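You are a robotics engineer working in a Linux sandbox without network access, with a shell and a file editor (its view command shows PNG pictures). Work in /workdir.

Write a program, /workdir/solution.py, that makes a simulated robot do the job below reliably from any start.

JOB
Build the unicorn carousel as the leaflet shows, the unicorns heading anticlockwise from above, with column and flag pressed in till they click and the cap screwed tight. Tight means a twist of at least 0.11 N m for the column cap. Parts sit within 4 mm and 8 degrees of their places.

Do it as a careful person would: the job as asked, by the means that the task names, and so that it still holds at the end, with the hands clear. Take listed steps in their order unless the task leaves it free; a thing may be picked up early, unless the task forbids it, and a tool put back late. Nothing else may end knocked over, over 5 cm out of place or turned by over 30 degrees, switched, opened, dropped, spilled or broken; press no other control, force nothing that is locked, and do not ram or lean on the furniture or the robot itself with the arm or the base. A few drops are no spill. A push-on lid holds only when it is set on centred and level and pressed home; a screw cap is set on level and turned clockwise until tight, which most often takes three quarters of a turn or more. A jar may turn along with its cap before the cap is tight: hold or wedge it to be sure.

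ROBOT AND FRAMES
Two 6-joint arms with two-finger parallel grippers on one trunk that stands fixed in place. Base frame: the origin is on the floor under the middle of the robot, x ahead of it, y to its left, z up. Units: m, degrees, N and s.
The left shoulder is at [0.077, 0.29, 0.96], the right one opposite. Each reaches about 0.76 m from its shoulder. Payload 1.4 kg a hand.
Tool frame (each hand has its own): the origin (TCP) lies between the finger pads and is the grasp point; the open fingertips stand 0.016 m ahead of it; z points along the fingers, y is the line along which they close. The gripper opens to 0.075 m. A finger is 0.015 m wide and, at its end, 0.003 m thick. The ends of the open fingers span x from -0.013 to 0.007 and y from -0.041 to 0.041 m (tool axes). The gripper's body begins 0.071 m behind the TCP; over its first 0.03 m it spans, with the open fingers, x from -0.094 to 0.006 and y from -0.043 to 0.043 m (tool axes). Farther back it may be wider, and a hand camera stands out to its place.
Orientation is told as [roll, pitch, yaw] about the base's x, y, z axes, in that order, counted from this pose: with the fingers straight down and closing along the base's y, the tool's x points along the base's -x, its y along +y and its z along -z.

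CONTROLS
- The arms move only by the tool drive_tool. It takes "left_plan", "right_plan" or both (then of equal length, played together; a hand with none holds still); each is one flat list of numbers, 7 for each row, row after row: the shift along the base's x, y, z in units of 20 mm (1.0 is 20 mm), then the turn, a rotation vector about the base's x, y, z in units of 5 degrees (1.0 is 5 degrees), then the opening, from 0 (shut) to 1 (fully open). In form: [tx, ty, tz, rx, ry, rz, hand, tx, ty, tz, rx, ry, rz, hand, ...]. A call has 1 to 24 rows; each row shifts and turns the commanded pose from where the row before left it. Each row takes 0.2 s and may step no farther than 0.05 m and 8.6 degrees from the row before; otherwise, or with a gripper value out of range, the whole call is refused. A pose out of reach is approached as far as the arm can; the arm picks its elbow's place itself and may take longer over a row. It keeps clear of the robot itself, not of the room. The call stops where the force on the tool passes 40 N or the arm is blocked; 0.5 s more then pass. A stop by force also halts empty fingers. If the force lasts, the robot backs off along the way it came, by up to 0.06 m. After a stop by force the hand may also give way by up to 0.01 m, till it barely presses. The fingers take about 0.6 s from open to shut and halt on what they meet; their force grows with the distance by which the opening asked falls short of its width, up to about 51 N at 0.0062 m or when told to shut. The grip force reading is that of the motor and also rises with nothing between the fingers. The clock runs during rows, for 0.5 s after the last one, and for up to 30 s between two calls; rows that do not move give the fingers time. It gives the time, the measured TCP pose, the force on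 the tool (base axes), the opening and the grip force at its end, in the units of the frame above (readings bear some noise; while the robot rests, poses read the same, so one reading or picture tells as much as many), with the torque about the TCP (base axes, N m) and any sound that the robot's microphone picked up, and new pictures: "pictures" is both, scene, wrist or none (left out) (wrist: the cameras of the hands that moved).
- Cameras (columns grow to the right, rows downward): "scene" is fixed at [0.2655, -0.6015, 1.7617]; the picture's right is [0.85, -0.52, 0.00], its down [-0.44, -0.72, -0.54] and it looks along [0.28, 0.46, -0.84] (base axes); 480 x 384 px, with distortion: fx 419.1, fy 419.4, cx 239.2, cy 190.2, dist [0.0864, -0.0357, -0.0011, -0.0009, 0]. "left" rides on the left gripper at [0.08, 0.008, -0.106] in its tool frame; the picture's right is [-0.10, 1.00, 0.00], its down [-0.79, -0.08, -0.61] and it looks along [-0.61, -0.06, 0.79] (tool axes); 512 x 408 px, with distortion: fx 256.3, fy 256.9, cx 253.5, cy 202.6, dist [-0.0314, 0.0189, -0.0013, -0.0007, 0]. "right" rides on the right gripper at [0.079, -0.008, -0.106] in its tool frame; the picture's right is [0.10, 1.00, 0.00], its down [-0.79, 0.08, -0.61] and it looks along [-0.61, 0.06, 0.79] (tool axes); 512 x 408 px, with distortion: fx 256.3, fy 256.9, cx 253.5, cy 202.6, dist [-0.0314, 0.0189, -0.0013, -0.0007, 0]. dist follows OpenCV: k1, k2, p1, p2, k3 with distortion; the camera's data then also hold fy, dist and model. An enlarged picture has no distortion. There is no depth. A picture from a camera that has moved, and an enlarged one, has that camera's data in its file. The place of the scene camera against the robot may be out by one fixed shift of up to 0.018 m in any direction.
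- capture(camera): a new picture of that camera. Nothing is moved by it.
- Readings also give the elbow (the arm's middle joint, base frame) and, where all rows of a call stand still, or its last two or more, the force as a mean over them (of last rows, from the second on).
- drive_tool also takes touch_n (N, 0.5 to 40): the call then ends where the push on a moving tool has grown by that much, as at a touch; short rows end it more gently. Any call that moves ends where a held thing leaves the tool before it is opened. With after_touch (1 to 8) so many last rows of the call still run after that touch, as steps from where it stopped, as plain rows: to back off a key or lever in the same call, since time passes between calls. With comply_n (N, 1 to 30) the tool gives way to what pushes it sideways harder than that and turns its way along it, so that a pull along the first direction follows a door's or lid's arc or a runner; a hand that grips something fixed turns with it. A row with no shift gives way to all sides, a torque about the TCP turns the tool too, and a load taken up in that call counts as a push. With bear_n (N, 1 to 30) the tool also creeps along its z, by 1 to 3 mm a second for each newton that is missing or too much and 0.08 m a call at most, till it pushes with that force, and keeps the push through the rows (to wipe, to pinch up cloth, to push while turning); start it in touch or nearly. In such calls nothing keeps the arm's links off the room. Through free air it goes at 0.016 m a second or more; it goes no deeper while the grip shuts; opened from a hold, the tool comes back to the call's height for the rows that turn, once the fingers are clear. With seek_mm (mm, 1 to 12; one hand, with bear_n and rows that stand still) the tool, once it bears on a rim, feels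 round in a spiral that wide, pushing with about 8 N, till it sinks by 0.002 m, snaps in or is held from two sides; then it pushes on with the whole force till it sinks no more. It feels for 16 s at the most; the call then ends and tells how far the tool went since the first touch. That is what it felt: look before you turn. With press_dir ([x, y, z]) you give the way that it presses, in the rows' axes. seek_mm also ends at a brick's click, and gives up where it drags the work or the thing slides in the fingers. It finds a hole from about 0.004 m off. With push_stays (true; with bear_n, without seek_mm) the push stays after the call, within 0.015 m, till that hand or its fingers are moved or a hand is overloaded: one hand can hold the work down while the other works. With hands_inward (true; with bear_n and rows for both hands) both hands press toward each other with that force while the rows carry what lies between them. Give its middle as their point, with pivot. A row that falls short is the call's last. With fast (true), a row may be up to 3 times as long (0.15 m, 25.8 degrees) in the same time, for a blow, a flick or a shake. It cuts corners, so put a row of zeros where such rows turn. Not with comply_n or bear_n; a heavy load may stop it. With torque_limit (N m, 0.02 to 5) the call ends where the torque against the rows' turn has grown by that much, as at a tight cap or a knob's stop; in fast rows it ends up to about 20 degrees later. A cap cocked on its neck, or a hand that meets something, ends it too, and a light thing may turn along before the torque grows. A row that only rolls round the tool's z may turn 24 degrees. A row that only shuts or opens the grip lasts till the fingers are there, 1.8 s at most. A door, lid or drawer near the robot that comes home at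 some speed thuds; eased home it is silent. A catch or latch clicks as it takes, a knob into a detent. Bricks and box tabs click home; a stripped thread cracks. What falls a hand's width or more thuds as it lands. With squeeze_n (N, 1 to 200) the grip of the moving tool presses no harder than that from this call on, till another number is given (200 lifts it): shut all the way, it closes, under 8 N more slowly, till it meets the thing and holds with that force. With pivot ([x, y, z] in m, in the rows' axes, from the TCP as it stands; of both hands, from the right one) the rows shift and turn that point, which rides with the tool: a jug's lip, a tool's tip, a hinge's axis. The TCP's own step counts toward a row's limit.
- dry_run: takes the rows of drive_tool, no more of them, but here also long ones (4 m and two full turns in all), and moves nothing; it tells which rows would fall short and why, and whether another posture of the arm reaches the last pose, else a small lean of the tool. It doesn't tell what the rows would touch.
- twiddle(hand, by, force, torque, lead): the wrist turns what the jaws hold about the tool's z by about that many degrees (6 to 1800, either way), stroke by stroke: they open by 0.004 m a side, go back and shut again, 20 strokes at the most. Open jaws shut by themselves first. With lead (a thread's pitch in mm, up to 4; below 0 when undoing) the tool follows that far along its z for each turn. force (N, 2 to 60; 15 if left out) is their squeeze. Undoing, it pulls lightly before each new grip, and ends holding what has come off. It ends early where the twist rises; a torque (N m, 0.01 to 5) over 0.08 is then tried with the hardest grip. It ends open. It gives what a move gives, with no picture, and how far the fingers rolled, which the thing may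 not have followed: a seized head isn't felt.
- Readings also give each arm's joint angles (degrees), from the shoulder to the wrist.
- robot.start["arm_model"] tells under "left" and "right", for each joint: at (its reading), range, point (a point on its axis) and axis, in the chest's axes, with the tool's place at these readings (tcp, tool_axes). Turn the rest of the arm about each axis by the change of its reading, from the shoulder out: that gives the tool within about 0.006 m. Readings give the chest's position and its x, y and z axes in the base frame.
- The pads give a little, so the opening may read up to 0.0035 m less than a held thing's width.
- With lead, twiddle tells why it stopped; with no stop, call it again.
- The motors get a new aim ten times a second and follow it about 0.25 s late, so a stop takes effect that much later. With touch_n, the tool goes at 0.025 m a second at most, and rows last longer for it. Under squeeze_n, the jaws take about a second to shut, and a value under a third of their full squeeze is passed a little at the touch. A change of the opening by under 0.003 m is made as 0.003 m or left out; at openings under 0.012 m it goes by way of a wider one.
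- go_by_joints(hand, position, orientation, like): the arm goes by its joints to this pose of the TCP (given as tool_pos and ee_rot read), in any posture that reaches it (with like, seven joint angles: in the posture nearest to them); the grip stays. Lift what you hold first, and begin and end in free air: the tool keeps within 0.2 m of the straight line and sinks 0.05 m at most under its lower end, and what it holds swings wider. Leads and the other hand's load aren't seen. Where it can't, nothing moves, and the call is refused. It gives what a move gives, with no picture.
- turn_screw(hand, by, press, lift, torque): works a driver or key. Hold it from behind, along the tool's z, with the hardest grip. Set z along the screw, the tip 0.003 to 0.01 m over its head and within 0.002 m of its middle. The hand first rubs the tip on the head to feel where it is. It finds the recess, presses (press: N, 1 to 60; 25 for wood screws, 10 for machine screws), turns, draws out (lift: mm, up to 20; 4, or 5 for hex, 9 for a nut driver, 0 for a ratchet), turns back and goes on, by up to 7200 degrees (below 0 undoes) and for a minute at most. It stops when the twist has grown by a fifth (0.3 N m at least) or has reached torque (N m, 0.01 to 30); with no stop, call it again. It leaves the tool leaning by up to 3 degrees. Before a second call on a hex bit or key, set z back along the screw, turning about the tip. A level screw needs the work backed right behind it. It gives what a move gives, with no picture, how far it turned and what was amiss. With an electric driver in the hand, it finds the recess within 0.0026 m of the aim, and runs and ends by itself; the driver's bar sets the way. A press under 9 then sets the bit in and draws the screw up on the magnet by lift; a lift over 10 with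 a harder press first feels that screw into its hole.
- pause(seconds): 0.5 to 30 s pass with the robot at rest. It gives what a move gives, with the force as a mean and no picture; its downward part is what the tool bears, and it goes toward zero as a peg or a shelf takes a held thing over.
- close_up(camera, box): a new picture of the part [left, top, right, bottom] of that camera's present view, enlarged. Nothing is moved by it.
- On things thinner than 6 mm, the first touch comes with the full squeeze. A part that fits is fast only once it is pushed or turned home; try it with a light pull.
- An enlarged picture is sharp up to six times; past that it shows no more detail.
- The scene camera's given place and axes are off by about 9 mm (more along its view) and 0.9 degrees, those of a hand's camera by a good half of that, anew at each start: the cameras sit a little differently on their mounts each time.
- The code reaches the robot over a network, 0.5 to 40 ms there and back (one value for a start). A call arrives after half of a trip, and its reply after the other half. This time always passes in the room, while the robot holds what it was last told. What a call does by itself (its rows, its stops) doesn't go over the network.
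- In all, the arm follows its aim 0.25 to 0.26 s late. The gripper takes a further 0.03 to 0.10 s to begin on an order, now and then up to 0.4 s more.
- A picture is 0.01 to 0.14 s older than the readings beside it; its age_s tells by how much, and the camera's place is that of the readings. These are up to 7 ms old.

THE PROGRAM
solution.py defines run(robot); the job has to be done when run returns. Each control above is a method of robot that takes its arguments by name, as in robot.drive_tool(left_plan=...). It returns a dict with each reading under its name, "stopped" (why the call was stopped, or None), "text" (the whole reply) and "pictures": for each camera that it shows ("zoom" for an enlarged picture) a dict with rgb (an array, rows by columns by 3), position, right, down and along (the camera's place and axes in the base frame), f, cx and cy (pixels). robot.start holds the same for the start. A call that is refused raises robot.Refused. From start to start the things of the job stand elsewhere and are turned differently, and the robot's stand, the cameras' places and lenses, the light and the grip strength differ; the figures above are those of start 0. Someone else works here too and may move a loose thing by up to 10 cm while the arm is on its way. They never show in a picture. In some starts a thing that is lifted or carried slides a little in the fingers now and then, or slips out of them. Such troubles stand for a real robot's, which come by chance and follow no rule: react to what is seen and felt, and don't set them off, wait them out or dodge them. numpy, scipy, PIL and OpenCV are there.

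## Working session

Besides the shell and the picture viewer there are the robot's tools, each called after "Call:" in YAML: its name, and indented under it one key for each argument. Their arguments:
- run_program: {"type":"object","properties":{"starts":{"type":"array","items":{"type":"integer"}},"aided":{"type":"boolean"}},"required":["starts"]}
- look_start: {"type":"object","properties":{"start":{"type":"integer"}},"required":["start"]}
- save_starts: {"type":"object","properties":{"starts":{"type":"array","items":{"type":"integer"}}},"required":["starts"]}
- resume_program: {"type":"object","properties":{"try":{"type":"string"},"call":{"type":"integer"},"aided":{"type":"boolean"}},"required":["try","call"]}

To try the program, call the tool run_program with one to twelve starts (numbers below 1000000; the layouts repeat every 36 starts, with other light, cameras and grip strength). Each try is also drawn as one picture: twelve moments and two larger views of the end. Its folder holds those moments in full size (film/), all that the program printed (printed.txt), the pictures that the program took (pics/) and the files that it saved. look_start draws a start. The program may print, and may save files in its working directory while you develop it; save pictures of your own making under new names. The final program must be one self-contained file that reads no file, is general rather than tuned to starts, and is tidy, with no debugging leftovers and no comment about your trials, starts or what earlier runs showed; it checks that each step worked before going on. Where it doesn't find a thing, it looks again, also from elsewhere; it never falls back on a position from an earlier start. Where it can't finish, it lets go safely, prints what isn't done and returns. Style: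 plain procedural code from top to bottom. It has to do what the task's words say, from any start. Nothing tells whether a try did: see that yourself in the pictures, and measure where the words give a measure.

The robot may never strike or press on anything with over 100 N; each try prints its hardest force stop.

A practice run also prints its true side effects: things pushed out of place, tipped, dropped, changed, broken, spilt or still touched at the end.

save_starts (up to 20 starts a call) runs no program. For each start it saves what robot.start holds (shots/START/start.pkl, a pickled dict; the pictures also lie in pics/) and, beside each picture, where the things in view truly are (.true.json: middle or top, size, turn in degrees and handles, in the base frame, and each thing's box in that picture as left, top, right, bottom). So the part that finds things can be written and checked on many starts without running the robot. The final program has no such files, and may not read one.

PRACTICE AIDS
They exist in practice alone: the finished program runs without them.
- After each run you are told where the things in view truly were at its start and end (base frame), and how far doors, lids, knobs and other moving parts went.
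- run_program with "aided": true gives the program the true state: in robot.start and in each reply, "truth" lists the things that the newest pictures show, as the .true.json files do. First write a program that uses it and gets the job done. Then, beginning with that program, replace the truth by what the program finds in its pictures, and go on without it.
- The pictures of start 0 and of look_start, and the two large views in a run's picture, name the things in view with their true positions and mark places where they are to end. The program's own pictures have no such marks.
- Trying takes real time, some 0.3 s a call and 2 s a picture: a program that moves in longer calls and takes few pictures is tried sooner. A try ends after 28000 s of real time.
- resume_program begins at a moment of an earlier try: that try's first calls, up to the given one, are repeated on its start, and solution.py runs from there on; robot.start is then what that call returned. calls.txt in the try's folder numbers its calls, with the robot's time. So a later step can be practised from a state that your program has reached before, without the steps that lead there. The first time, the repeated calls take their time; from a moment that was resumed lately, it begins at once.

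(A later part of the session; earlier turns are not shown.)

```bash
cd /workdir; cat src/75_plans.py src/45_parts.py
```

```text
# ------------------------------------------------------------------------------ planning grasps

LIFT = 0.045


def grasps(kind, count):
    """Random poses of the hand in a part's frame, and a cost for how little of it the pads hold."""
    _, low, high, _, *sides = HOLDS[kind]
    around = RANDOM.choice(sides[0], count) if sides else RANDOM.uniform(0, 360, count)
    poses = (shift(z=RANDOM.uniform(low, high, count) * MM)
             @ hand_pose(around * DEG, RANDOM.uniform(-180, 180, count) * DEG)
             @ shift(RANDOM.uniform(-3, 8, count) * MM, 0, RANDOM.triangular(-13, -13, 6, count) * MM))
    axis = lattice([0], [0], np.linspace(low, high, 25)) * MM
    x, _, z = np.moveaxis(carry(inv(poses), axis) / MM, -1, 0)
    held = ((x < 6) & (z < 15) & (z > -12) & (x > z - 19) & (x > -16)).mean(1) * (high - low)
    return poses, 3 * np.maximum(1 - held / min(high - low, 16), 0) ** 2 + 9 * (held < 4)


def upward(arm, tools, heights):
    """The postures for each tool pose, raised by each of the heights."""
    return solve_joints(arm["root"], shift(z=np.asarray(heights)) @ tools[:, None])


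def awkwardness(joints):
    """A cost for joints near their ends and for a stretched elbow, which is hard to steer."""
    spare = leeway(joints)
    return np.where(spare > 0, np.exp(-abs(spare) / (6 * DEG))
                    + np.exp((48 * DEG - joints[..., 2]) / (14 * DEG)), np.inf)


def strain(arm, tools, rise):
    """A quick cost for tool poses that are reached from above: joint ranges, slope and table."""
    corners = [(7, 0, 16), (-4, 0, 16), (-92, 0, -60), (-44, 0, -190), (87, 0, -115)]
    heights = carry(tools, np.array(corners) * MM)[..., 2] - TABLE
    good = (heights > np.array([0, 0, 15, 35, 28]) * MM).all(1)
    costs = np.full(len(tools), np.inf)
    costs[good] = awkwardness(upward(arm, tools[good], (0, rise))).max(1) + 4 * tools[good, 2, 1] ** 2
    return costs


def crowding(arm, joints, opening, obstacles):
    """A cost for coming near things; the fingertips may come very near to what things lie on."""
    spheres = arm_balls(arm, joints, opening)
    spheres[..., 2 * len(FINGER):, 3] += 3 * MM
    flat = [thing for thing in obstacles if thing["kind"].endswith("board")]
    others = [thing for thing in obstacles if not thing["kind"].endswith("board")]
    below, beside = gaps(spheres, flat), gaps(spheres, others, 0)
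    cost = np.exp(-abs(below) / MM) + 2 * np.exp(-abs(beside) / (2.5 * MM))
    return np.where((below > 0) & (beside > 0) & (own_gap(arm, joints) > 0.01), cost, np.inf)


def cheapest(costs, count):
    order = np.argsort(costs)[:count]
    return order[np.isfinite(costs[order])]


def way_out(arm, tool, opening, obstacles):
    """The tool pose to which the open hand best draws back from a grasp, or None.

    There the jaws have nothing between them any more.
    """
    share = np.array([0, 0.35, 0.65, 1])[:, None]
    steps = unit(share * UP - (1 - share) * tool[:3, 2])[:, None] * np.arange(11)[:, None] * 0.008
    poses = shift(*np.moveaxis(steps, -1, 0)) @ tool
    joints = solve_joints(arm["root"], poses)
    free, shut = [gaps(arm_balls(arm, np.nan_to_num(joints), width), obstacles) for width in (opening, 0)]
    good = np.cumprod((leeway(joints) > -2 * DEG) & (free > np.minimum(free[:, :1], 2 * MM) - MM), 1)
    clear = np.where(good, np.minimum(free, shut), -1)
    scores = np.minimum(clear, 0.016) - 0.0002 * abs(np.arange(11) - 5)
    scores += 0.5 * np.minimum(free[:, 1:4], 6 * MM).mean(1, keepdims=True)
    best = np.unravel_index(scores.argmax(), scores.shape)
    return poses[best] if clear[best] > 5 * MM else None


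def poor_sight(kind, holds):
    """A cost for grasps with which the hand's camera hardly sees the part's mouth or its pole,
    or with which the fingertips would meet the pole first."""
    mount, part = WORLD["arms"][0]["mount"], {"shape": SHAPES[kind], "pose": np.eye(4)}
    cameras, mouth = holds @ mount, FITS[kind].mouth * MM * UP
    _, y, z = carry(inv(cameras), mouth).T
    costs = np.clip(np.arctan2(abs(y), z) / (10 * DEG) - 2.6, 0, 2)
    if kind in STRAWS + UNICORNS:
        points = mouth - np.arange(0.01, 0.1, 0.01)[:, None] * UP
        hand = moved_balls(inv(mount), hand_balls(HOLDS[kind][0] * MM)[:IN_VIEW])
        hidden = hidden_by_solids([part], points, cameras[:, :3, 3])
        for column, local in zip(hidden.T, np.swapaxes(carry(inv(cameras), points), 0, 1)):
            column |= hidden_by_balls(hand, local, np.zeros(3))
            column |= (abs(local[:, :2]) > [0.95, 0.75] * local[:, 2:]).any(1)
        x, y, z, r = np.moveaxis(moved_balls(holds @ mount, hand), -1, 0)
        overhang = np.where(np.hypot(x, y) < 0.016, mouth[2] - z + r, 0).max(1)
        costs += 3 * hidden.mean(1) ** 3 + np.clip(overhang / MM, 0, 3)
    return costs


def fitting_grasps(kind, count=3000):
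    """Grasps in which the hand meets the part only with its pads."""
    if "grasps" not in SHAPES[kind]:
        poses, costs = grasps(kind, 4 * count)
        keep = cheapest(costs + RANDOM.uniform(0, 1.5, len(costs)), 2 * count)
        free = gaps(moved_balls(poses[keep], hand_balls((HOLDS[kind][0] + 8) * MM)),
                    [{"shape": SHAPES[kind], "pose": np.eye(4)}], -1)
        good = free > 0.5 * MM
        poses, costs = poses[keep[good]], costs[keep[good]] + np.exp(-free[good] / MM)
        SHAPES[kind]["grasps"] = poses, costs + (poor_sight(kind, poses) if kind in FITS else 0)
    poses, costs = SHAPES[kind]["grasps"]
    if kind == "flag" or "unicorn" in kind:
        return poses, costs
    chosen = RANDOM.integers(0, len(poses), 8 * count)
    return turn(Z, RANDOM.uniform(0, 360, len(chosen)) * DEG) @ poses[chosen], costs[chosen]


def ways_to_take(arm, thing):
    """Grasps by which this arm can lift a part: poses in its frame, openings and costs."""
    holds, costs = fitting_grasps(thing["kind"], 12000 if thing["kind"] == "flag" else 3000)
    tools = thing["pose"] @ holds
    costs = costs + strain(arm, tools, LIFT)
    keep = cheapest(costs + RANDOM.uniform(0, 2, len(costs)), 900)
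    spare = RANDOM.choice([3 * MM, 5 * MM, 8 * MM, 8 * MM], len(keep))
    openings = np.minimum(HOLDS[thing["kind"]][0] * MM + 2 * spare, JAW)
    costs = costs[keep] + 1.5 * np.exp(-spare / (3 * MM))
    joints = upward(arm, tools[keep], (0, 0.02, LIFT))
    for level in range(3):
        good = np.isfinite(costs)
        costs[good] += crowding(arm, joints[good, level], openings[good], all_but(thing)) / (1 + level)
    best = cheapest(costs, 500)
    return holds[keep[best]], openings[best], costs[best]


def ways_to_put(arm, kind, holds, costs, goal, obstacles, count=20):
    """Of these grasps and the goal's poses, the pairs that let a part be set down from above.

    Gives the grasp's and the pose's number and the cost; best first.
    """
    if not len(holds) or not len(goal["poses"]):
        return []
    pairs = np.unique(RANDOM.integers(0, [len(holds), len(goal["poses"])], (20000, 2)), axis=0)
    tools = goal["poses"][pairs[:, 1]] @ holds[pairs[:, 0]]
    costs = costs[pairs[:, 0]] + goal["costs"][pairs[:, 1]] + 2 * strain(arm, tools, goal["rise"])
    keep = cheapest(costs + RANDOM.uniform(0, 1, len(costs)), 600)
    joints = upward(arm, tools[keep], np.linspace(0, goal["rise"], int(goal["rise"] / 0.015) + 2))
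    opening, costs = (HOLDS[kind][0] + 6) * MM, costs[keep]
    if goal.get("push"):
        give = give_for(arm, joints[:, 0], np.zeros(3), -goal["push"] * UP)
        costs = costs + norm(give, axis=1) / (10 * DEG) + awkwardness(joints[:, 0] + 0.7 * give)
    crowds = crowding(arm, joints[:, 0], opening, obstacles)
    good = cheapest(costs + crowds, 120)
    costs = costs[good] + np.max([crowds[good]] + [
        crowding(arm, joints[good, level], opening, obstacles)
        for level in range(1, joints.shape[1])], axis=0)
    return [(*pairs[keep[good[i]]], costs[i]) for i in cheapest(costs, count)]


def goal_for(job):
    """The poses in which a part may be let go, and from how high it comes."""
    way = FITS[job["kind"]]
    yaws = np.zeros(1) if "unicorn" in job["kind"] else np.arange(0, 360, 3.0)
    place = (job["carrier"]["pose"] @ inv(job["carrier"]["lean"]) @ job["seat"]
             @ shift(z=(way.released - way.seated) * MM))
    return {"poses": place @ turn(Z, yaws * DEG), "costs": 0 * yaws, "push": 20 * (job["kind"] in CLICKING),
            "rise": (way.clear - way.released + 14) * MM}


def plan_transfer(thing, goal):
    """The best way to take a part and to set it down at the goal, or None."""
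    plans, poses = [], [thing["pose"]]
    if thing["kind"] in REVERSIBLE and lean(thing["pose"]) > 45 * DEG:
        poses.append(thing["pose"] @ shift(z=thing["shape"]["height"]) @ turn(X, np.pi))
    for arm, thing["pose"] in itertools.product(WORLD["arms"], poses):
        holds, openings, costs = ways_to_take(arm, thing)
        for i, j, cost in ways_to_put(arm, thing["kind"], holds, costs, goal, all_but(thing)):
            if way_out(arm, thing["pose"] @ holds[i], openings[i], WORLD["things"]) is not None:
                plans.append({"arm": arm, "source": thing["pose"], "hold": holds[i], "cost": cost,
                              "opening": openings[i], "target": goal["poses"][j]})
                break
    plan = min(plans, key=lambda plan: plan["cost"], default=None)
    thing["pose"] = plan["source"] if plan else poses[0]
    if plan: say("plan", thing["kind"], plan["arm"]["side"], f"{plan['cost']:.1f}")  #D
    return plan


def free_places(thing, count=1500):
    """Random poses in which a part would rest between or on the boards, clear of everything."""
    shape = thing["shape"]
    boards = np.array([board["pose"][:2, 3] for board in things_of("pole board", "unicorn board")])
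    low, high = np.array([boards[:, 0].mean() - 0.14, boards[:, 1].min() - 0.1]), boards.max(0) + 0.1
    rests = [rest for rest in shape["rests"] if rest < 100]
    spin = RANDOM.uniform(0, 360, count) * (thing["kind"] != "flag" and "unicorn" not in thing["kind"])
    poses = (shift(*RANDOM.uniform(low, high, (count, 2)).T) @ turn(Z, RANDOM.uniform(0, 7, count))
             @ turn(X, RANDOM.choice(rests, count) * DEG) @ turn(Z, spin * DEG)
             @ shift(*-shape["middle"]))
    corners = carry(poses, shape["corners"])
    ground = ground_under(corners + 0.012 * unit(corners - corners.mean(1, keepdims=True)))
    poses[:, 2, 3] += ground.max(1) - corners[..., 2].min(1) + MM
    good = (np.ptp(ground, axis=1) == 0) & (corners[..., 0].min(1) > low[0] - 0.02)
    raised = moved_balls(shift(z=0.012) @ poses, shape["balls"])
    flat = [one for one in all_but(thing) if one["kind"].endswith("board")]
    good &= gaps(raised, flat) > 0.008
    return poses[good & (gaps(raised, all_but(thing, *flat), 0) > 0.025)]


def anywhere(places):
    return {"poses": places, "costs": np.zeros(len(places)), "rise": LIFT}


def stopover(thing, goal):
    """As a goal, the places on the table from which a part could best be taken to its goal."""
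    places = free_places(thing)
    totals = np.full(len(places), 6.0)
    holds, costs = fitting_grasps(thing["kind"])
    for arm in WORLD["arms"]:
        for i, _, cost in ways_to_put(arm, thing["kind"], holds, costs, goal, all_but(thing), 120):
            totals = np.minimum(totals, cost + strain(arm, places @ holds[i], LIFT))
    return {"poses": places, "costs": totals, "rise": LIFT}


def pushes(thing, count=6000):
    """Random ways of the fingertips that take a part to a freer or nearer place, and their costs."""
    shape, turns = thing["shape"], turn(Z, RANDOM.uniform(0, 7, count))
    back, aside = RANDOM.uniform(0, shape["radius"] + 0.02, count), RANDOM.normal(0, 0.2, count)
    starts = middle_of(thing) + (turns @ shift(-back, aside * shape["radius"]))[:, :3, 3]
    ways, lengths = turns[:, :3, 0], RANDOM.uniform(0.025, 0.07, (count, 1))
    tips = np.linspace(starts, starts + ways * lengths, 5, axis=1)
    tips[..., 2] = ground_under(tips).max(1, keepdims=True) + MM
    idle = gaps(np.insert(starts, 3, 0, axis=1)[:, None], [thing], 0).clip(0)[:, None]
    ends = shift(*(ways * (lengths - idle)).T) @ thing["pose"]
    corners, spheres = carry(ends, shape["corners"]), moved_balls(shift(z=2 * MM) @ ends, shape["balls"])
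    middles = corners.mean(1, keepdims=True)
    ground = ground_under(corners + 0.015 * unit(corners - middles))
    reach = norm(middles[..., :2] - [arm["root"][:2, 3] for arm in WORLD["arms"]], axis=-1).min(1)
    loose = [one for one in all_but(thing) if not one["kind"].endswith("board")]
    costs = (3 * (np.ptp(ground, axis=1) > 0) + 5 * np.exp(-gaps(spheres, loose, 0) / 0.015)
             + 8 * abs(reach - 0.4) + 80 * np.maximum(reach - 0.6, 0) + 3 * abs(aside))
    costs[(gaps(spheres, all_but(thing), 0) < -MM) | (lengths - idle < 0.015)[:, 0]] = np.inf
    return tips, costs


def plan_shove(thing, count=20000):
    """An arm and the tool poses between which its shut fingers push or rake a part.

    Where they cannot get down behind it, they lean on it; how far they then sink is given, too.
    """
    tips, worth = pushes(thing)
    good, best = cheapest(worth + RANDOM.uniform(0, 3, len(worth)), 200), (np.inf, None)
    rises, fingers = np.arange(0, 48, 3) * MM, hand_balls(0.0)[:2 * len(FINGER)]
    for arm in WORLD["arms"] if len(good) else ():
        heading, tilt, roll = RANDOM.uniform((-60, 0, -112), (60, 68, 112), (count, 3)).T * DEG
        hands = (hand_pose(bearing(middle_of(thing) - arm["root"][:3, 3]) + heading, tilt)
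                 @ turn(Z, roll) @ shift(-2 * MM, 0, -14 * MM))
        hands[:, 2, 3] -= (carry(hands, fingers[:, :3])[..., 2] - fingers[:, 3]).min(1)
        chosen = RANDOM.choice(good, count)
        tools = shift(*np.moveaxis(tips[chosen], -1, 0)) @ hands[:, None]
        costs = worth[chosen] + 0.5 * strain(arm, shift(z=6 * MM) @ tools[:, 0], LIFT)
        keep = cheapest(costs + RANDOM.uniform(0, 4, count), 400)
        if not len(keep):
            continue
        over = sum(3 * MM * (gaps(moved_balls(shift(z=rise) @ tools[keep], fingers), [thing], 0) < MM)
                   for rise in rises)
        sink = np.minimum(over[:, 0], 9 * MM)
        tools = shift(z=over[:, :1] - sink[:, None] * [0, 1, 1, 1, 1]) @ tools[keep]
        joints = solve_joints(arm["root"], tools)
        costs = (worth[chosen[keep]] + awkwardness(joints).max(1) + 100 * over[:, 0]
                 + 5 * np.exp((over[:, 0] - over.max(1)) / (5 * MM)))
        costs[over.max(1) == 0] = np.inf
        for k in range(5):
            keep = np.isfinite(costs)
            costs[keep] += 0.4 * crowding(arm, joints[keep, k], 0.0, all_but(*[thing][:k]))
        for i in cheapest(costs, 10):
            if costs[i] < best[0] and all(way_out(arm, tool, 0.0, all_but(thing)) is not None
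                                          for tool in tools[i, ::4]):
                best = (costs[i], arm, tools[i, 0], tools[i, 4], sink[i])
                _DBG["shove"] = (mm(over[i]), dg(joints[i, 0]))  #D
    if best[1] is None:
        raise Trouble(f"the {thing['kind']} cannot be taken or pushed")
    say("shove", best[1]["side"], f"{best[0]:.1f}", mm(carry(best[2], 14 * MM * UP) - middle_of(thing)), mm(best[3] - best[2])[:3, 3], best[2][:3, 2], *_DBG["shove"])  #D
    return best[1:]
HOLES = [(56, 0), (0, 56), (-56, 0), (0, -56)]
RACK_HOLES = [(-61, y) for y in (-75, -25, 25, 75)]
UNICORN_PEGS = [(-95, y) for y in (-50, 0, 50, 100)]
BOARD = 8.5
COAT = np.r_[lattice((-16, -5, 6, 17), (-3, 3), (18, 29)), [(-23, 0, 4), (22, 0, 4), (27, 0, 42)]]
HAIR = [(-26, 0, 25), (-28, 0, 18), (9, 0, 44), (12, 0, 50)]
SLAB = plank((-140, -135, 0), (140, 135, BOARD))


def straw_shape(length, colour):
    return joined(
        lathe([(3.3, 1), (4.4, 0), (5.9, 0), (5.9, length), (4.4, length), (3.3, length - 1),
               (3.3, 1, 0)]),
        rod(6, 0, length), balls((0, 0, 6), (0, 0, length - 6), 6.5),
        painted(colour, *[circle(4, z, 4) for z in np.linspace(2, length - 2, 4)]), rests=(0, 90))


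def unicorn_shape(*paints):
    blocks = [[(-21, 13.5), (21, 13.5), (21, 32), (-21, 32)],
              [(-27, 0), (-22.3, 0), (-11, 16.5), (-22.9, 20)],
              [(20.1, 0), (25.4, 0), (20.3, 21), (10.7, 16)],
              [(10.3, 31), (22.4, 31), (22.3, 44), (20.5, 50.5), (12.6, 51.3)],
              [(18.5, 41.4), (30.1, 37.4), (32.6, 40.9), (20.7, 50.6)]]
    return joined(
        prism([(-27, 0), (-22.3, 0), (-13, 13.5), (12.2, 13.5), (20.1, 0), (25.4, 0), (20.3, 21),
               (22.4, 31), (22.3, 40.1), (30.1, 37.4), (32.6, 40.9), (20.7, 50.6), (12.6, 51.3),
               (10.3, 32), (-21, 32), (-21, 21), (-22.9, 20)], 5.85, parts=["lines"]),
        *[prism(corners, 5.85, parts=["blocks"]) for corners in blocks],
        prism([(6.4, 31.8), (9.5, 32), (16.1, 51.1), (13.5, 54.3), (7.1, 45.3)], 2.5),
        prism([(-30.8, 14.2), (-26.9, 12.6), (-21.1, 23.1), (-21.1, 31.3), (-28, 28.5)], 2.8),
        lathe([(4, 32, 0), (3.2, 32)], hides=False),
        box((-31, -6, 0), (25, 6, 32)), box((6, -6, 32), (33, 6, 60)),
        balls((-25, 0, 23), (16, 0, 23), 8), balls((-22, 0, 6), (-22, 0, 6), 7),
        balls((21, 0, 6), (21, 0, 6), 7), balls((15, 0, 40), (25, 0, 48), 9),
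        *paints, rests=(0, 90, -90))


SHAPES = {
    "base": joined(
        lathe([(0, 0), (62, 0), (62, 17.6), (58, 21.7), (3.9, 21.7), (3.9, 44.6), (2.7, 46),
               (0, 46)]),
        rod(62, 0, 22), rod(4, 22, 46), painted("purple", circle(58, 4), circle(55, 20)),
        rests=[0], level=True),
    "disc": joined(
        lathe([(4.2, 1.4), (5.6, 0), (24.7, 0), (24.7, 10), (5.6, 10), (4.2, 8.6), (4.2, 1.4, 0)]),
        rod(25, 0, 10), hoop(20, 5, 5.5), painted("white", circle(22, 10), circle(13, 10, 6)),
        surround=circle(40, 0), rests=[0]),
    "deck": joined(
        lathe([(4.3, 0, 0), (75, 0), (75, 15), (25.5, 15), (25.5, 31), (23.45, 31), (22.25, 29.8),
               (22.25, 15, 0), (4.3, 15), (4.3, 0, 0)]),
        *[lathe([(4, 15, 0), (3.1, 15)], hole, hides=False) for hole in HOLES],
        rod(75, 0, 15), rod(25.5, 15, 31), hoop(67.5, 7.5, 8), hoop(40, 7.5, 8),
        painted("teal", circle(72, 3), circle(72, 13)), rests=[0]),
    "hole": joined(lathe([(4, 15, 0), (3.1, 15)], hides=False), rod(4, 3, 15)),
    "column": joined(
        lathe([(0, 0), (21, 0, 0), (22.1, 3.9), (22.1, 108.8), (17.7, 121, 0), (13.5, 128, 0),
               (16.7, 129.6), (12.9, 130, 0), (12.9, 159), (0, 159)]),
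        rod(22.2, 0, 115), rod(18, 115, 131), rod(13.5, 131, 159),
        balls((0, 0, 22), (0, 0, 105), 23), hoop(17, 5, 5), balls((0, 0, 130), (0, 0, 146), 15),
        painted("pink", *[circle(19, z, 8) for z in (7, 40, 73, 106)]),
        rests=(0, 90), yaws=(0, 180)),
    "pole": joined(
        lathe([(0, 0), (2, 0), (3, 1, 0), (3, 123), (2, 124), (0, 124)]), rod(3, 0, 124),
        balls((0, 0, 3), (0, 0, 121), 3.5), painted("gold", lattice([0], [0], range(22, 124, 9))),
        rests=[90]),
    "short straw": straw_shape(19.4, "orange"),
    "long straw": straw_shape(40, "blue"),
    "purple unicorn": unicorn_shape(painted("purple", COAT)),
    "white unicorn": unicorn_shape(painted("pink", HAIR), painted("white", COAT)),
    "fallen unicorn": unicorn_shape(),
    "canopy": joined(
        lathe([(80, 0), (80, 17.7), (23.5, 44), (16.3, 45.8), (16.3, 56), (13.8, 56), (13.8, 40, 0)]),
        rod(80, 0, 22), rod(68, 22, 28), rod(55, 28, 34), rod(42, 34, 40), rod(29, 40, 45),
        rod(16.3, 45, 56), hoop(72, 9, 9), hoop(45, 24, 9),
        painted("pink", circle(76, 15, 15), circle(50, 30, 9)), rests=(0, 180)),
    "cap": joined(
        lathe([(13.5, 0), (16.1, 0), (16.1, 12.1, 0), (15.3, 12.9), (5.95, 12.9), (5.95, 22.8),
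               (3.9, 22.8), (2.57, 21.5), (2.57, 10, 0)]),
        rod(16.1, 0, 13), rod(6, 13, 23), hoop(10, 6.5, 6.5), balls((0, 0, 17), (0, 0, 17), 7),
        painted("red", circle(14, 2, 8), circle(14, 11, 8), circle(4, 21, 4)),
        rests=(0, 90, 150), yaws=(0, 180)),
    "crown": joined(
        lathe([(17, 1.2), (18.2, 0, 0), (19.55, 0), (19.55, 15, 0), (17, 15), (17, 1.2, 0)]),
        *[prism([(-6.7, 15), (6.7, 15), (0, 24.7)], 1, turn(Z, 45 * DEG * k) @ shift(y=18.3 * MM))
          for k in range(8)],
        rod(19.6, 0, 25), hoop(13, 7, 7), hoop(13, 18, 7),
        painted("gold", circle(18, 3), circle(18, 13)),
        rests=(0, 90, 180), yaws=(0, 11, 22, 34, 180)),
    "flag": joined(
        lathe([(0, 0), (1.4, 0), (2.5, 1, 0), (2.5, 16, 0), (3.9, 16), (6, 18), (6, 28.2),
               (3.9, 30.1), (2.5, 30.1, 0), (2.5, 58), (0, 58)]),
        prism([(2, 38.1), (33.9, 47.2), (2, 56.1)], 0.7),
        rod(2.5, 0, 58), rod(6, 16, 30), box((2, -1, 38), (18, 1, 56)), box((18, -1, 43), (34, 1, 52)),
        balls((0, 0, 3), (0, 0, 55), 3), balls((0, 0, 23), (0, 0, 23), 7),
        balls((8, 0, 47), (29, 0, 47), 4),
        painted("blue", circle(4, 19, 4), circle(4, 27, 4),
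                [(6, 0, 42), (6, 0, 52), (12, 0, 47), (19, 0, 47), (26, 0, 47)]),
        painted("wood", lattice([0], [0], (3, 8, 13, 34, 45, 55))), rests=(95, -95)),
    "board": joined(
        SLAB, painted("wood", square(128, BOARD)), surround=square(152, 0),
        rests=[0], yaws=(0, 90), level=True),
    "pole board": joined(
        SLAB, plank((-74, -90, BOARD), (-48, 90, 26.7)),
        *[rod(3, BOARD, 17, (-111, y)) for _, y in RACK_HOLES], level=True),
    "unicorn board": joined(
        SLAB, plank((-68, -113, BOARD), (-42, -87, 20)),
        *[rod(3, BOARD, 30, peg) for peg in UNICORN_PEGS],
        painted("purple", [(x + along, y, 34) for x, y in UNICORN_PEGS for along in (-15, 0, 15)]),
        level=True),
    "leaflet": joined(
        plank((-210, -1, 0), (210, 1, 305)),
        painted("white", lattice(range(-200, 201, 50), [0], (8, 100, 190, 298))),
        surround=lattice(range(-200, 201, 50), [-15], [-10]), rests=[-30], level=True,
        area=((0.15, -0.2), (0.5, 0.2))),
    "stand": joined(box((-200, -490, 0), (160, 490, 893)), rod(45, 893, 975, (60, 300)),
                    rod(45, 893, 975, (60, -300))),
    "walls": joined(box((-800, -900, -700), (700, -710, 900)), box((-800, 850, -700), (700, 950, 900)),
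                    box((240, -900, 420), (700, 900, 900))),
    "carousel": joined(rod(80, 0, 165), rod(22, 165, 225)),
    "unknown": joined(box((160, -900, 700), (1200, 900, 880)), box((680, -330, 700), (1200, 330, 1020))),
}

# How each part is held: its width, the stretch of its axis that the pads may take, the squeeze
# in N and, unless it is round, the directions from which the hand may come.
HOLDS = {"disc": (49.4, 0, 10, 20), "deck": (51, 16, 31, 40), "column": (44.2, 45, 105, 20),
         "pole": (6, 35, 122, 15), "short straw": (11.8, 0, 19.4, 10), "long straw": (11.8, 0, 40, 10),
         "purple unicorn": (11.7, 14, 32, 10, (0, 180)), "white unicorn": (11.7, 14, 32, 10, (0, 180)),
         "fallen unicorn": (62, 12, 26, 10, (90, 270)), "canopy": (32.6, 46, 56, 1), "cap": (32.2, 0, 12, 6), "crown": (39.1, 0, 15, 4),
         "flag": (12, 18, 28, 30)}
WEIGHTS = {"deck": 2.0, "column": 0.7, "canopy": 0.6}
REVERSIBLE = ("disc", "pole", "short straw", "long straw")
CLICKING = ("column", "flag")
STRAWS, UNICORNS = ("short straw", "long straw"), ("purple unicorn", "white unicorn")
THIN = ("column", "canopy", "cap", "crown")

# How each part goes on its carrier: the heights in the carrier's frame at which it is seated, is
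# let go, meets the carrier and is clear of it; the height of the place on the part that meets it;
# and the forces with which it is pushed home, one after another.
Fit = namedtuple("Fit", "seated released meets clear mouth forces")
FITS = {"disc": Fit(21.7, 21.7, 46, 46, 0, (1, 2, 3)),
        "deck": Fit(31.1, 31.1, 46, 46, 0, (2, 4, 6)),
        "column": Fit(18, 18, 33, 34, 0, (19, 21, 24, 27)),
        "pole": Fit(3, 3, 15, 15, 0, (0.8, 1.2)),
        "short straw": Fit(12, 80, 124, 124, 0, ()),
        "long straw": Fit(12, 80, 124, 124, 0, ()),
        "purple unicorn": Fit(17.9, 85.5, 110.5, 124, 13.5, ()),
        "white unicorn": Fit(38.5, 85.5, 110.5, 124, 13.5, ()),
        "canopy": Fit(91.3, 119, 119, 159, 40, ()),
        "cap": Fit(155.5, 155.5, 159, 159, 0, (0, 0.5, 1)),
        "crown": Fit(135.2, 140, 162.9, 173, 0, (0.5, 1, 2)),
        "flag": Fit(13, 13, 22.8, 22.8, 0, (8, 12, 16, 20, 25))}

ANCHORS = ("base", "deck", "column", "canopy", "cap")
# By how many mm and degrees parts may stand off their seats.
LOOSENESS = {"deck": ((0.3, 0.3, 0.6), (1.2, 1.2, 3)), "pole": (0.4, (0.5, 0.5, 0.1)),
             "canopy": (0.5, 0.7), "cap": ((0.3, 0.3, 1.5), 0.5),
             "purple unicorn": (0.4, (2, 2, 5)), "white unicorn": (0.4, (2, 2, 5))}
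```

Call:
run_program:
  starts: [7,8,4,10]

```text
start 7: the program ran to its end; ended at 3626 s after 1962 calls; force stops 0; side effects: none; picture: runs/065_start7/film.png
truly, at the start (base frame, m): carousel base middle [0.531, 0.02, 0.763], turned -95.0 degrees; bearing disc middle [0.687, -0.082, 0.745], turned -149.0 degrees; carousel deck middle [0.617, -0.366, 0.764], turned -36.0 degrees; carousel pole middle [0.477, -0.227, 0.811], turned -90.0 degrees; long straw middle [0.401, -0.462, 0.745], turned -179.0 degrees; foam unicorn middle [0.438, 0.407, 0.779], turned 177.0 degrees; carousel pole middle [0.477, -0.277, 0.811], turned -90.0 degrees; short straw middle [0.518, -0.205, 0.758], turned -167.0 degrees; foam unicorn middle [0.435, 0.357, 0.779], turned 177.0 degrees; carousel pole middle [0.477, -0.327, 0.811], turned -90.0 degrees; long straw middle [0.462, -0.476, 0.745], turned -152.0 degrees; foam unicorn middle [0.433, 0.307, 0.779], turned 177.0 degrees; carousel pole middle [0.477, -0.377, 0.811], turned -90.0 degrees; short straw middle [0.362, -0.107, 0.749], turned -51.0 degrees; foam unicorn middle [0.43, 0.257, 0.779], turned 177.0 degrees; striped canopy middle [0.618, 0.362, 0.777], turned 34.0 degrees
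truly, at the end (base frame, m): carousel base middle [0.558, 0.065, 0.763], turned -84.0 degrees; bearing disc middle [0.558, 0.065, 0.767], turned -23.0 degrees; carousel deck middle [0.558, 0.065, 0.787], turned -58.0 degrees; carousel pole middle [0.51, 0.036, 0.837], turned -73.0 degrees; foam unicorn middle [0.527, 0.112, 0.843], turned -148.0 degrees; carousel pole middle [0.528, 0.112, 0.837], turned -43.0 degrees; short straw middle [0.511, 0.035, 0.796], turned -111.0 degrees; foam unicorn middle [0.604, 0.095, 0.822], turned 125.0 degrees; carousel pole middle [0.591, 0.017, 0.837], turned -73.0 degrees; long straw middle [0.528, 0.112, 0.807], turned 153.0 degrees; foam unicorn middle [0.592, 0.018, 0.843], turned 2.0 degrees; carousel pole middle [0.605, 0.095, 0.837], turned -162.0 degrees; short straw middle [0.605, 0.095, 0.796], turned -96.0 degrees; foam unicorn middle [0.511, 0.035, 0.822], turned -58.0 degrees; striped canopy middle [0.557, 0.065, 0.909], turned 46.0 degrees; roof crown middle [0.558, 0.065, 0.937], turned 137.0 degrees
The carousel is built.

start 8: the program ran to its end; ended at 3594 s after 1848 calls; force stops 0; side effects: none; picture: runs/065_start8/film.png
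truly, at the start (base frame, m): carousel base middle [0.55, 0.011, 0.763], turned -92.0 degrees; bearing disc middle [0.574, -0.191, 0.753], turned -4.0 degrees; carousel deck middle [0.636, -0.344, 0.764], turned -74.0 degrees; carousel pole middle [0.495, -0.271, 0.811], turned -81.0 degrees; long straw middle [0.452, -0.023, 0.76], turned 60.0 degrees; foam unicorn middle [0.518, 0.45, 0.779], turned 172.0 degrees; carousel pole middle [0.503, -0.32, 0.811], turned -81.0 degrees; short straw middle [0.404, -0.076, 0.749], turned 176.0 degrees; foam unicorn middle [0.511, 0.401, 0.779], turned 172.0 degrees; carousel pole middle [0.511, -0.37, 0.811], turned -81.0 degrees; long straw middle [0.408, -0.042, 0.76], turned -44.0 degrees; foam unicorn middle [0.505, 0.351, 0.779], turned 172.0 degrees; carousel pole middle [0.519, -0.419, 0.811], turned -81.0 degrees; short straw middle [0.68, -0.215, 0.758], turned 53.0 degrees; foam unicorn middle [0.498, 0.301, 0.779], turned 172.0 degrees; striped canopy middle [0.69, 0.4, 0.777], turned 138.0 degrees
truly, at the end (base frame, m): carousel base middle [0.551, 0.009, 0.763], turned -93.0 degrees; bearing disc middle [0.551, 0.009, 0.767], turned -115.0 degrees; carousel deck middle [0.551, 0.009, 0.787], turned 93.0 degrees; carousel pole middle [0.553, -0.047, 0.837], turned 73.0 degrees; long straw middle [0.495, 0.006, 0.807], turned -111.0 degrees; foam unicorn middle [0.606, 0.013, 0.843], turned 93.0 degrees; short straw middle [0.553, -0.046, 0.796], turned -61.0 degrees; foam unicorn middle [0.547, 0.065, 0.822], turned -176.0 degrees; carousel pole middle [0.495, 0.006, 0.837], turned -162.0 degrees; long straw middle [0.606, 0.012, 0.807], turned 55.0 degrees; foam unicorn middle [0.495, 0.006, 0.843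], turned -84.0 degrees; short straw middle [0.548, 0.065, 0.796], turned 171.0 degrees; foam unicorn middle [0.554, -0.046, 0.822], turned 4.0 degrees; striped canopy middle [0.55, 0.009, 0.909], turned 103.0 degrees; roof crown middle [0.551, 0.009, 0.937], turned -112.0 degrees; striped column middle [0.551, 0.009, 0.869], turned -97.0 degrees
The carousel is built.

start 4: the program ran to its end; ended at 1929 s after 941 calls; force stops 0; side effects: none; picture: runs/065_start4/film.png
truly, at the start (base frame, m): carousel base middle [0.495, 0.124, 0.763], turned -85.0 degrees; bearing disc middle [0.742, -0.152, 0.745], turned -168.0 degrees; carousel deck middle [0.525, -0.244, 0.764], turned -93.0 degrees; carousel pole middle [0.414, -0.118, 0.811], turned -93.0 degrees; long straw middle [0.359, 0.144, 0.76], turned -171.0 degrees; foam unicorn middle [0.394, 0.5, 0.779], turned 180.0 degrees; carousel pole middle [0.412, -0.168, 0.811], turned -93.0 degrees; short straw middle [0.636, -0.035, 0.749], turned 151.0 degrees; foam unicorn middle [0.394, 0.45, 0.779], turned -180.0 degrees; carousel pole middle [0.409, -0.218, 0.811], turned -93.0 degrees; long straw middle [0.586, 0.057, 0.76], turned 111.0 degrees; foam unicorn middle [0.394, 0.4, 0.779], turned -180.0 degrees; carousel pole middle [0.407, -0.268, 0.811], turned -93.0 degrees; short straw middle [0.337, -0.349, 0.749], turned -16.0 degrees; foam unicorn middle [0.394, 0.35, 0.779], turned -180.0 degrees; striped canopy middle [0.573, 0.363, 0.777], turned -76.0 degrees
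truly, at the end (base frame, m): carousel base middle [0.496, 0.123, 0.763], turned -86.0 degrees; bearing disc middle [0.496, 0.123, 0.767], turned 112.0 degrees; carousel deck middle [0.496, 0.123, 0.787], turned -144.0 degrees; long straw middle [0.541, 0.158, 0.807], turned 166.0 degrees; foam unicorn middle [0.541, 0.162, 0.843], turned 127.0 degrees; carousel pole middle [0.463, 0.169, 0.837], turned -67.0 degrees; short straw middle [0.463, 0.169, 0.796], turned 107.0 degrees; foam unicorn middle [0.462, 0.168, 0.822], turned -141.0 degrees; carousel pole middle [0.45, 0.09, 0.837], turned -99.0 degrees; long straw middle [0.451, 0.09, 0.807], turned 108.0 degrees; foam unicorn middle [0.451, 0.089, 0.843], turned -53.0 degrees; carousel pole middle [0.529, 0.078, 0.837], turned -9.0 degrees; short straw middle [0.529, 0.078, 0.796], turned -120.0 degrees; foam unicorn middle [0.531, 0.079, 0.822], turned 35.0 degrees; striped canopy middle [0.496, 0.123, 0.909], turned -91.0 degrees; roof crown middle [0.623, 0.178, 0.752], turned -58.0 degrees
Stopped, because the right arm fell short. Not done: screwing the cap tight, the crown, the flag

start 10: the program ran to its end; ended at 684 s after 272 calls; force stops 0; side effects: none; picture: runs/065_start10/film.png
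truly, at the start (base frame, m): carousel base middle [0.43, 0.024, 0.763], turned -64.0 degrees; bearing disc middle [0.251, -0.499, 0.75], turned 78.0 degrees; carousel deck middle [0.518, -0.431, 0.764], turned -155.0 degrees; carousel pole middle [0.327, -0.27, 0.811], turned -87.0 degrees; long straw middle [0.46, -0.239, 0.769], turned 82.0 degrees; carousel pole middle [0.33, -0.319, 0.811], turned -87.0 degrees; short straw middle [0.209, -0.138, 0.749], turned 62.0 degrees; foam unicorn middle [0.304, 0.392, 0.779], turned 177.0 degrees; carousel pole middle [0.333, -0.369, 0.811], turned -87.0 degrees; long straw middle [0.52, -0.242, 0.769], turned 146.0 degrees; foam unicorn middle [0.301, 0.342, 0.779], turned 177.0 degrees; carousel pole middle [0.336, -0.419, 0.811], turned -87.0 degrees; short straw middle [0.374, -0.417, 0.758], turned 144.0 degrees; foam unicorn middle [0.298, 0.292, 0.779], turned 177.0 degrees; striped canopy middle [0.537, 0.401, 0.775], turned -105.0 degrees; roof crown middle [0.272, 0.126, 0.752], turned 143.0 degrees
truly, at the end (base frame, m): carousel base middle [0.43, 0.024, 0.763], turned -64.0 degrees; carousel deck middle [0.518, -0.431, 0.764], turned -155.0 degrees; carousel pole middle [0.327, -0.27, 0.811], turned -87.0 degrees; long straw middle [0.46, -0.239, 0.769], turned 82.0 degrees; foam unicorn middle [0.306, 0.441, 0.779], turned 177.0 degrees; carousel pole middle [0.33, -0.319, 0.811], turned -87.0 degrees; short straw middle [0.209, -0.138, 0.749], turned 62.0 degrees; foam unicorn middle [0.304, 0.392, 0.779], turned 177.0 degrees; carousel pole middle [0.333, -0.369, 0.811], turned -87.0 degrees; long straw middle [0.52, -0.242, 0.769], turned 146.0 degrees; foam unicorn middle [0.301, 0.342, 0.779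], turned 177.0 degrees; foam unicorn middle [0.298, 0.292, 0.779], turned 177.0 degrees; striped canopy middle [0.537, 0.401, 0.775], turned -105.0 degrees; roof crown middle [0.272, 0.126, 0.752], turned 143.0 degrees; striped column middle [0.219, -0.286, 0.762], turned -19.0 degrees; column cap middle [0.211, 0.433, 0.751], turned 151.0 degrees
Stopped, because the crown is not to be found. Not done: finding the parts, making room, the bearing disc, the deck, the column, the poles, the straws, the unicorns, the canopy, the cap, screwing the cap tight, the crown, the flag
```

```bash
cd /workdir; for s in 7 8 4 10; do echo == $s; grep -E "MISHAP|FORCED|squashed|shove|saved s" runs/065_start$s/log.txt | cut -c1-220; done
```

```text
== 7
[144|347] saved s01
[161|388] shove left 9.7 [29.3 -7.6 14.2] [-69.3   9.6  -9. ] [ 0.85 -0.1  -0.52] [21. 27. 27. 21.  0.] [-21.99  74.57  58.17  -9.76 -11.88 -77.48]
[214|525] saved s02
[214|525] shove right 6.9 [35.7 -6.3  2.6] [-69.1  10.4  -3. ] [ 0.68  0.12 -0.72] [ 3. 12. 12. 12.  0.] [ 15.69  77.65  47.61  11.76   4.16 104.43]
[228|568] shove right 3.8 [10.5 43.9 -0.8] [-17.1 -59.1   0. ] [ 0.51  0.28 -0.81] [ 0. 12. 12. 12. 12.] [ 29.35  70.59  54.82  19.66  -0.03 -79.01]
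[274|649] saved s03
[324|721] saved s04
[338|753] MISHAP the carousel is not as it was
[352|788] MISHAP the column is not to be seen in the hand
[400|883] saved s05
[555|1138] MISHAP the pole does not go home
[629|1263] saved s06
[831|1675] saved s07
[839|1700] FORCED regrip
[843|1709] MISHAP test
[861|1751]   squashed 9.0
[973|1928] MISHAP the carousel is not as it was
[978|1945] MISHAP the left arm fell short
[996|1991]   squashed 8.2
[1041|2056] MISHAP the carousel is not as it was
[1183|2269] MISHAP the purple unicorn does not go on
[1206|2330]   squashed 8.6
[1306|2455] MISHAP the purple unicorn does not go on
[1328|2509]   squashed 8.6
[1482|2811] saved s08
[1518|2873] saved s09
[1551|2925] saved s10
[1733|3248] saved s11
[1816|3370] MISHAP the place of the crown is out of reach
[1824|3395] MISHAP the crown cannot be put on with this grip
[1900|3528] saved s12
[1959|3617] saved s13
== 8
[151|369] saved s01
[151|369] shove right 11.4 [ 4.7 16.6  8.3] [-47.8 -50.4  -9. ] [ 0.77  0.31 -0.56] [15. 24.  0.  0.  0.] [ 20.01  80.35  48.59  -3.82  -2.38 -84.71]
[166|418] shove right 11.5 [12.9  7.9 12.3] [-59.2 -26.2  -9. ] [ 0.84 -0.01 -0.54] [18. 24. 12.  0.  0.] [15.54 80.13 46.29 -1.12 13.06 76.96]
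[237|598] saved s02
[293|674] saved s03
[357|750] saved s04
[397|820] saved s05
[672|1195] MISHAP the pole does not go on
[697|1240] MISHAP the pole does not go home
[698|1243] MISHAP the right arm fell short
[711|1276] shove left 2.9 [  7.3 -11.4   0.9] [-39.   56.3   0. ] [ 0.41 -0.03 -0.91] [0. 9. 0. 0. 0.] [-25.56  44.05 102.18  12.5   -7.97 -93.67]
[801|1505] MISHAP the pole is not to be found
[887|1713] MISHAP the pole is not to be found
[915|1792] shove left 2.7 [ 61.  -13.    3.4] [-58.9  13.5   0. ] [ 0.68  0.15 -0.71] [0. 0. 0. 6. 6.] [-25.92  45.84 104.01  -6.07 -24.53 -34.4 ]
[927|1831] shove left 2.0 [ 43.8 -16.4   1.7] [-54.   24.3   0. ] [ 0.4   0.02 -0.92] [0. 0. 6. 9. 3.] [-18.76  46.31  95.23  18.    -7.97 -64.41]
[941|1869] shove left 2.1 [79.7 -0.9  0.1] [-64.4  -1.1   0. ] [ 0.25 -0.12 -0.96] [0. 0. 0. 6. 9.] [-20.27  50.45  87.62  27.37   2.44  87.2 ]
[955|1907] shove left 2.0 [25.7 27.7  1.9] [-47.4 -46.8   0. ] [ 0.36  0.25 -0.9 ] [0. 0. 9. 6. 0.] [-17.38  42.29 101.18  21.23 -19.73 -52.49]
[966|1937] shove left 2.0 [57.1 -8.6  3. ] [-57.7   9.6   0. ] [ 0.64  0.26 -0.72] [0. 0. 0. 6. 9.] [-26.13  42.83 108.61  -2.6  -29.79 -51.16]
[979|1973] MISHAP the pole cannot be taken
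[987|1993] shove left 2.3 [ 6.9 22.1  2.1] [-16.7 -36.4   0. ] [ 0.44 -0.06 -0.9 ] [0. 0. 6. 9. 3.] [-20.87  35.64 115.33   5.06  -5.09  16.07]
[1074|2162] saved s06
[1115|2228] MISHAP the long straw is not in its place
[1220|2413] saved s07
[1230|2441] FORCED regrip
[1234|2449] MISHAP test
[1251|2491]   squashed 8.2
[1468|2878] saved s08
[1497|2932] saved s09
[1532|2987] saved s10
[1710|3307] saved s11
[1715|3320] MISHAP the crown is not where it was
[1806|3518] saved s12
[1845|3583] saved s13
== 4
[144|348] saved s01
[182|441] saved s02
[182|441] shove right 12.8 [33.8 -0.9  9.1] [-64.1   2.4  -9. ] [ 0.8   0.37 -0.48] [ 9. 12. 12. 12.  6.] [ 11.82  85.03  43.57  -8.21 -11.17 -86.45]
[199|498] shove right 6.0 [23.9 37.4 -0.2] [-35.9 -52.6   0. ] [ 0.6   0.46 -0.66] [ 0. 12. 12. 12. 12.] [ 14.74  72.22  61.8    0.21 -16.74 -94.66]
[214|540] shove right 4.8 [ 2.9 36.1  0.3] [ -3.3 -47.2   0. ] [ 0.64  0.05 -0.77] [ 0. 12. 12. 12. 12.] [ 19.09  67.82  61.78  12.78   9.4  -48.44]
[265|636] saved s03
[298|683] saved s04
[329|739] saved s05
[475|987] saved s06
[640|1301] saved s07
[650|1328] FORCED regrip
[654|1340] MISHAP test
[670|1378]   squashed 7.4
[796|1625] MISHAP the white unicorn is not in its place
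[846|1734] saved s08
[870|1778] saved s09
[902|1828] saved s10
[905|1842] MISHAP the right arm fell short
[907|1845] MISHAP the right arm fell short
[919|1880] MISHAP the right arm fell short
[931|1913] MISHAP the right arm fell short
== 10
```

View /workdir/runs/065_start7/film.png

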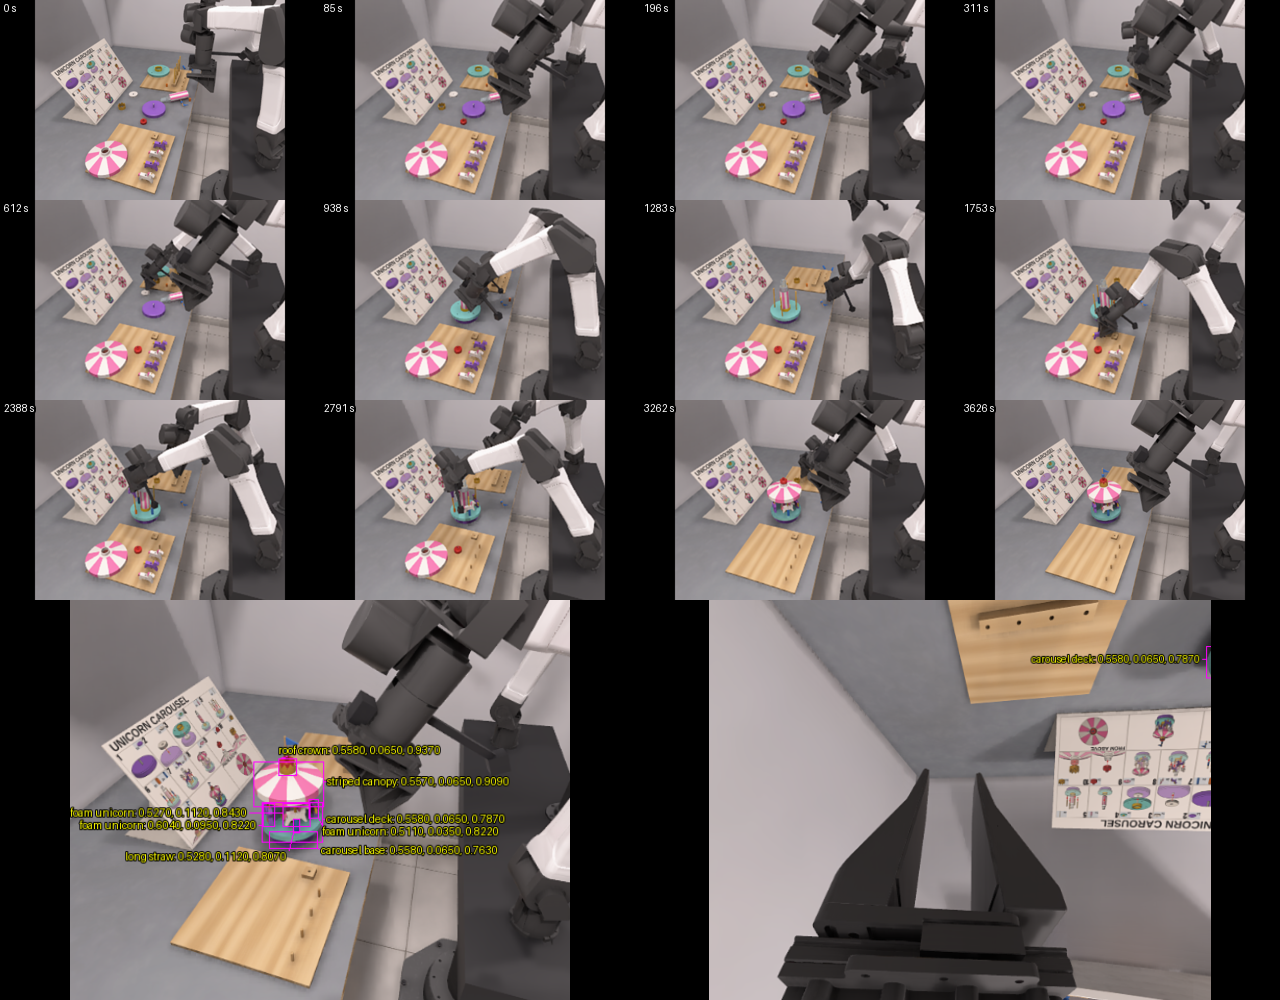

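```bash
cd /workdir; for s in 7 8 4; do grep -E "PUT" runs/065_start$s/log.txt | awk '{print $1,$3,$NF}' | tr '\n' ';'; echo; done; ./lg 065_start10 "" 200 | tail -n 60 | cut -c1-200
```

```text
[214|525] disc 220;[274|649] deck 280;[324|721] column 324;[400|883] pole 416;[448|944] pole 464;[483|1000] pole 503;[512|1054] pole 540;[629|1263] short 683;[672|1340] short 749;[722|1435] long 828;[770|1543] long 901;[831|1675] purple 1000;[1358|2554] white 1950;[1394|2624] white 2006;[1442|2725] purple 2091;[1482|2811] canopy 2171;[1518|2873] cap 2222;[1733|3248] crown 3021;[1900|3528] flag 3258;
[237|598] disc 246;[293|674] deck 289;[357|750] column 340;[397|820] pole 381;[457|898] pole 434;[487|945] pole 467;[1031|2081] pole 1091;[1074|2162] long 1147;[1122|2245] long 1219;[1156|2303] short 1265;[1190|2362] short 1311;[1220|2413] white 1352;[1291|2550] purple 1455;[1338|2636] white 1530;[1385|2729] purple 1615;[1468|2878] canopy 1793;[1497|2932] cap 1835;[1710|3307] crown 2620;[1806|3518] flag 2753;
[182|441] disc 185;[265|636] deck 273;[298|683] column 302;[329|739] pole 338;[358|792] pole 370;[404|859] pole 415;[437|915] pole 452;[475|987] long 502;[512|1051] long 548;[544|1105] short 592;[575|1157] short 635;[640|1301] white 754;[704|1431] purple 852;[750|1526] white 935;[804|1647] purple 1031;[846|1734] canopy 1116;[870|1778] cap 1149;
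[32|80] cal left 0 [2.2 2.  1.5 3.9 2.  1.1 1.7 2.5 1.9] [142.16 131.58 136.73]
[56|137] cal right 1 [2.2 2.  1.5 3.8 2.  1.1 1.7 2.5 1.9 3.3 1.  1.2 1.2 1.5 1.  1.4 1.7 2.9] [127.54 126.05 135.02]
[89|211] leaflet 0.91 [666.9 -41.7 871.8]
[94|224] recognise deck share 0.80 colours 1.00 [ 523.8 -436.   763.5] lean 0.1 moved 4.5
[94|224] gap 8.0
[100|239] recognise canopy share 0.86 colours 0.61 [549.7 396.4 775.6] lean 5.1 moved 1.0
[100|239] gap 0.6
[106|258] recognise column share 0.84 colours 0.38 [ 226.5 -286.1  760.9] lean 90.0 moved 111.6
[106|258] gap -1.3
[106|258] board 0.91 [ 401.4 -343.   742.7]
[106|258] board 0.91 [409.8 332.3 743. ]
[106|258] pole board 0.85 2.81
[106|258] unicorn board 0.91 -3.25
[106|258] purple [ 2.59 -1.39  2.5  -1.35]
[111|273] recognise disc share 0.44 colours 1.00 [ 254.9 -502.   749. ] lean 11.5 moved 1.0
[116|290] recognise disc share 0.10 colours 0.39 [314.7 620.8 751.4] lean 16.0 moved 89.4
[122|305] recognise disc share 0.08 colours 0.54 [250.8 498.7 753.9] lean 4.9 moved 83.6
[159|397] recognise disc share 0.66 colours 1.00 [ 254.7 -501.   750.3] lean 11.6 moved 2.2
[159|397] gap 0.4
[166|418] recognise cap share 0.78 colours 1.00 [224.5 429.4 752.3] lean 2.2 moved 0.4
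[166|418] gap 0.1
[171|430] recognise crown share 0.86 colours 0.10 [284.  121.9 751.9] lean 0.2 moved 2.8
[179|456] recognise crown share 0.42 colours -0.02 [ 333.4 -288.   752.5] lean 78.7 moved 114.3
[183|465] recognise crown share 0.37 colours 0.00 [ 391.6 -444.3  763.4] lean 89.7 moved 238.6
[226|568] recognise crown share 0.87 colours 0.01 [283.6 122.8 751.4] lean 0.2 moved 3.6
[233|591] recognise crown share 0.30 colours -0.02 [ 356.6 -303.   755.4] lean 169.7 moved 132.7
[237|599] recognise crown share 0.24 colours -0.00 [ 232.5 -289.   775.2] lean 167.7 moved 25.9
[272|684] saved end
```

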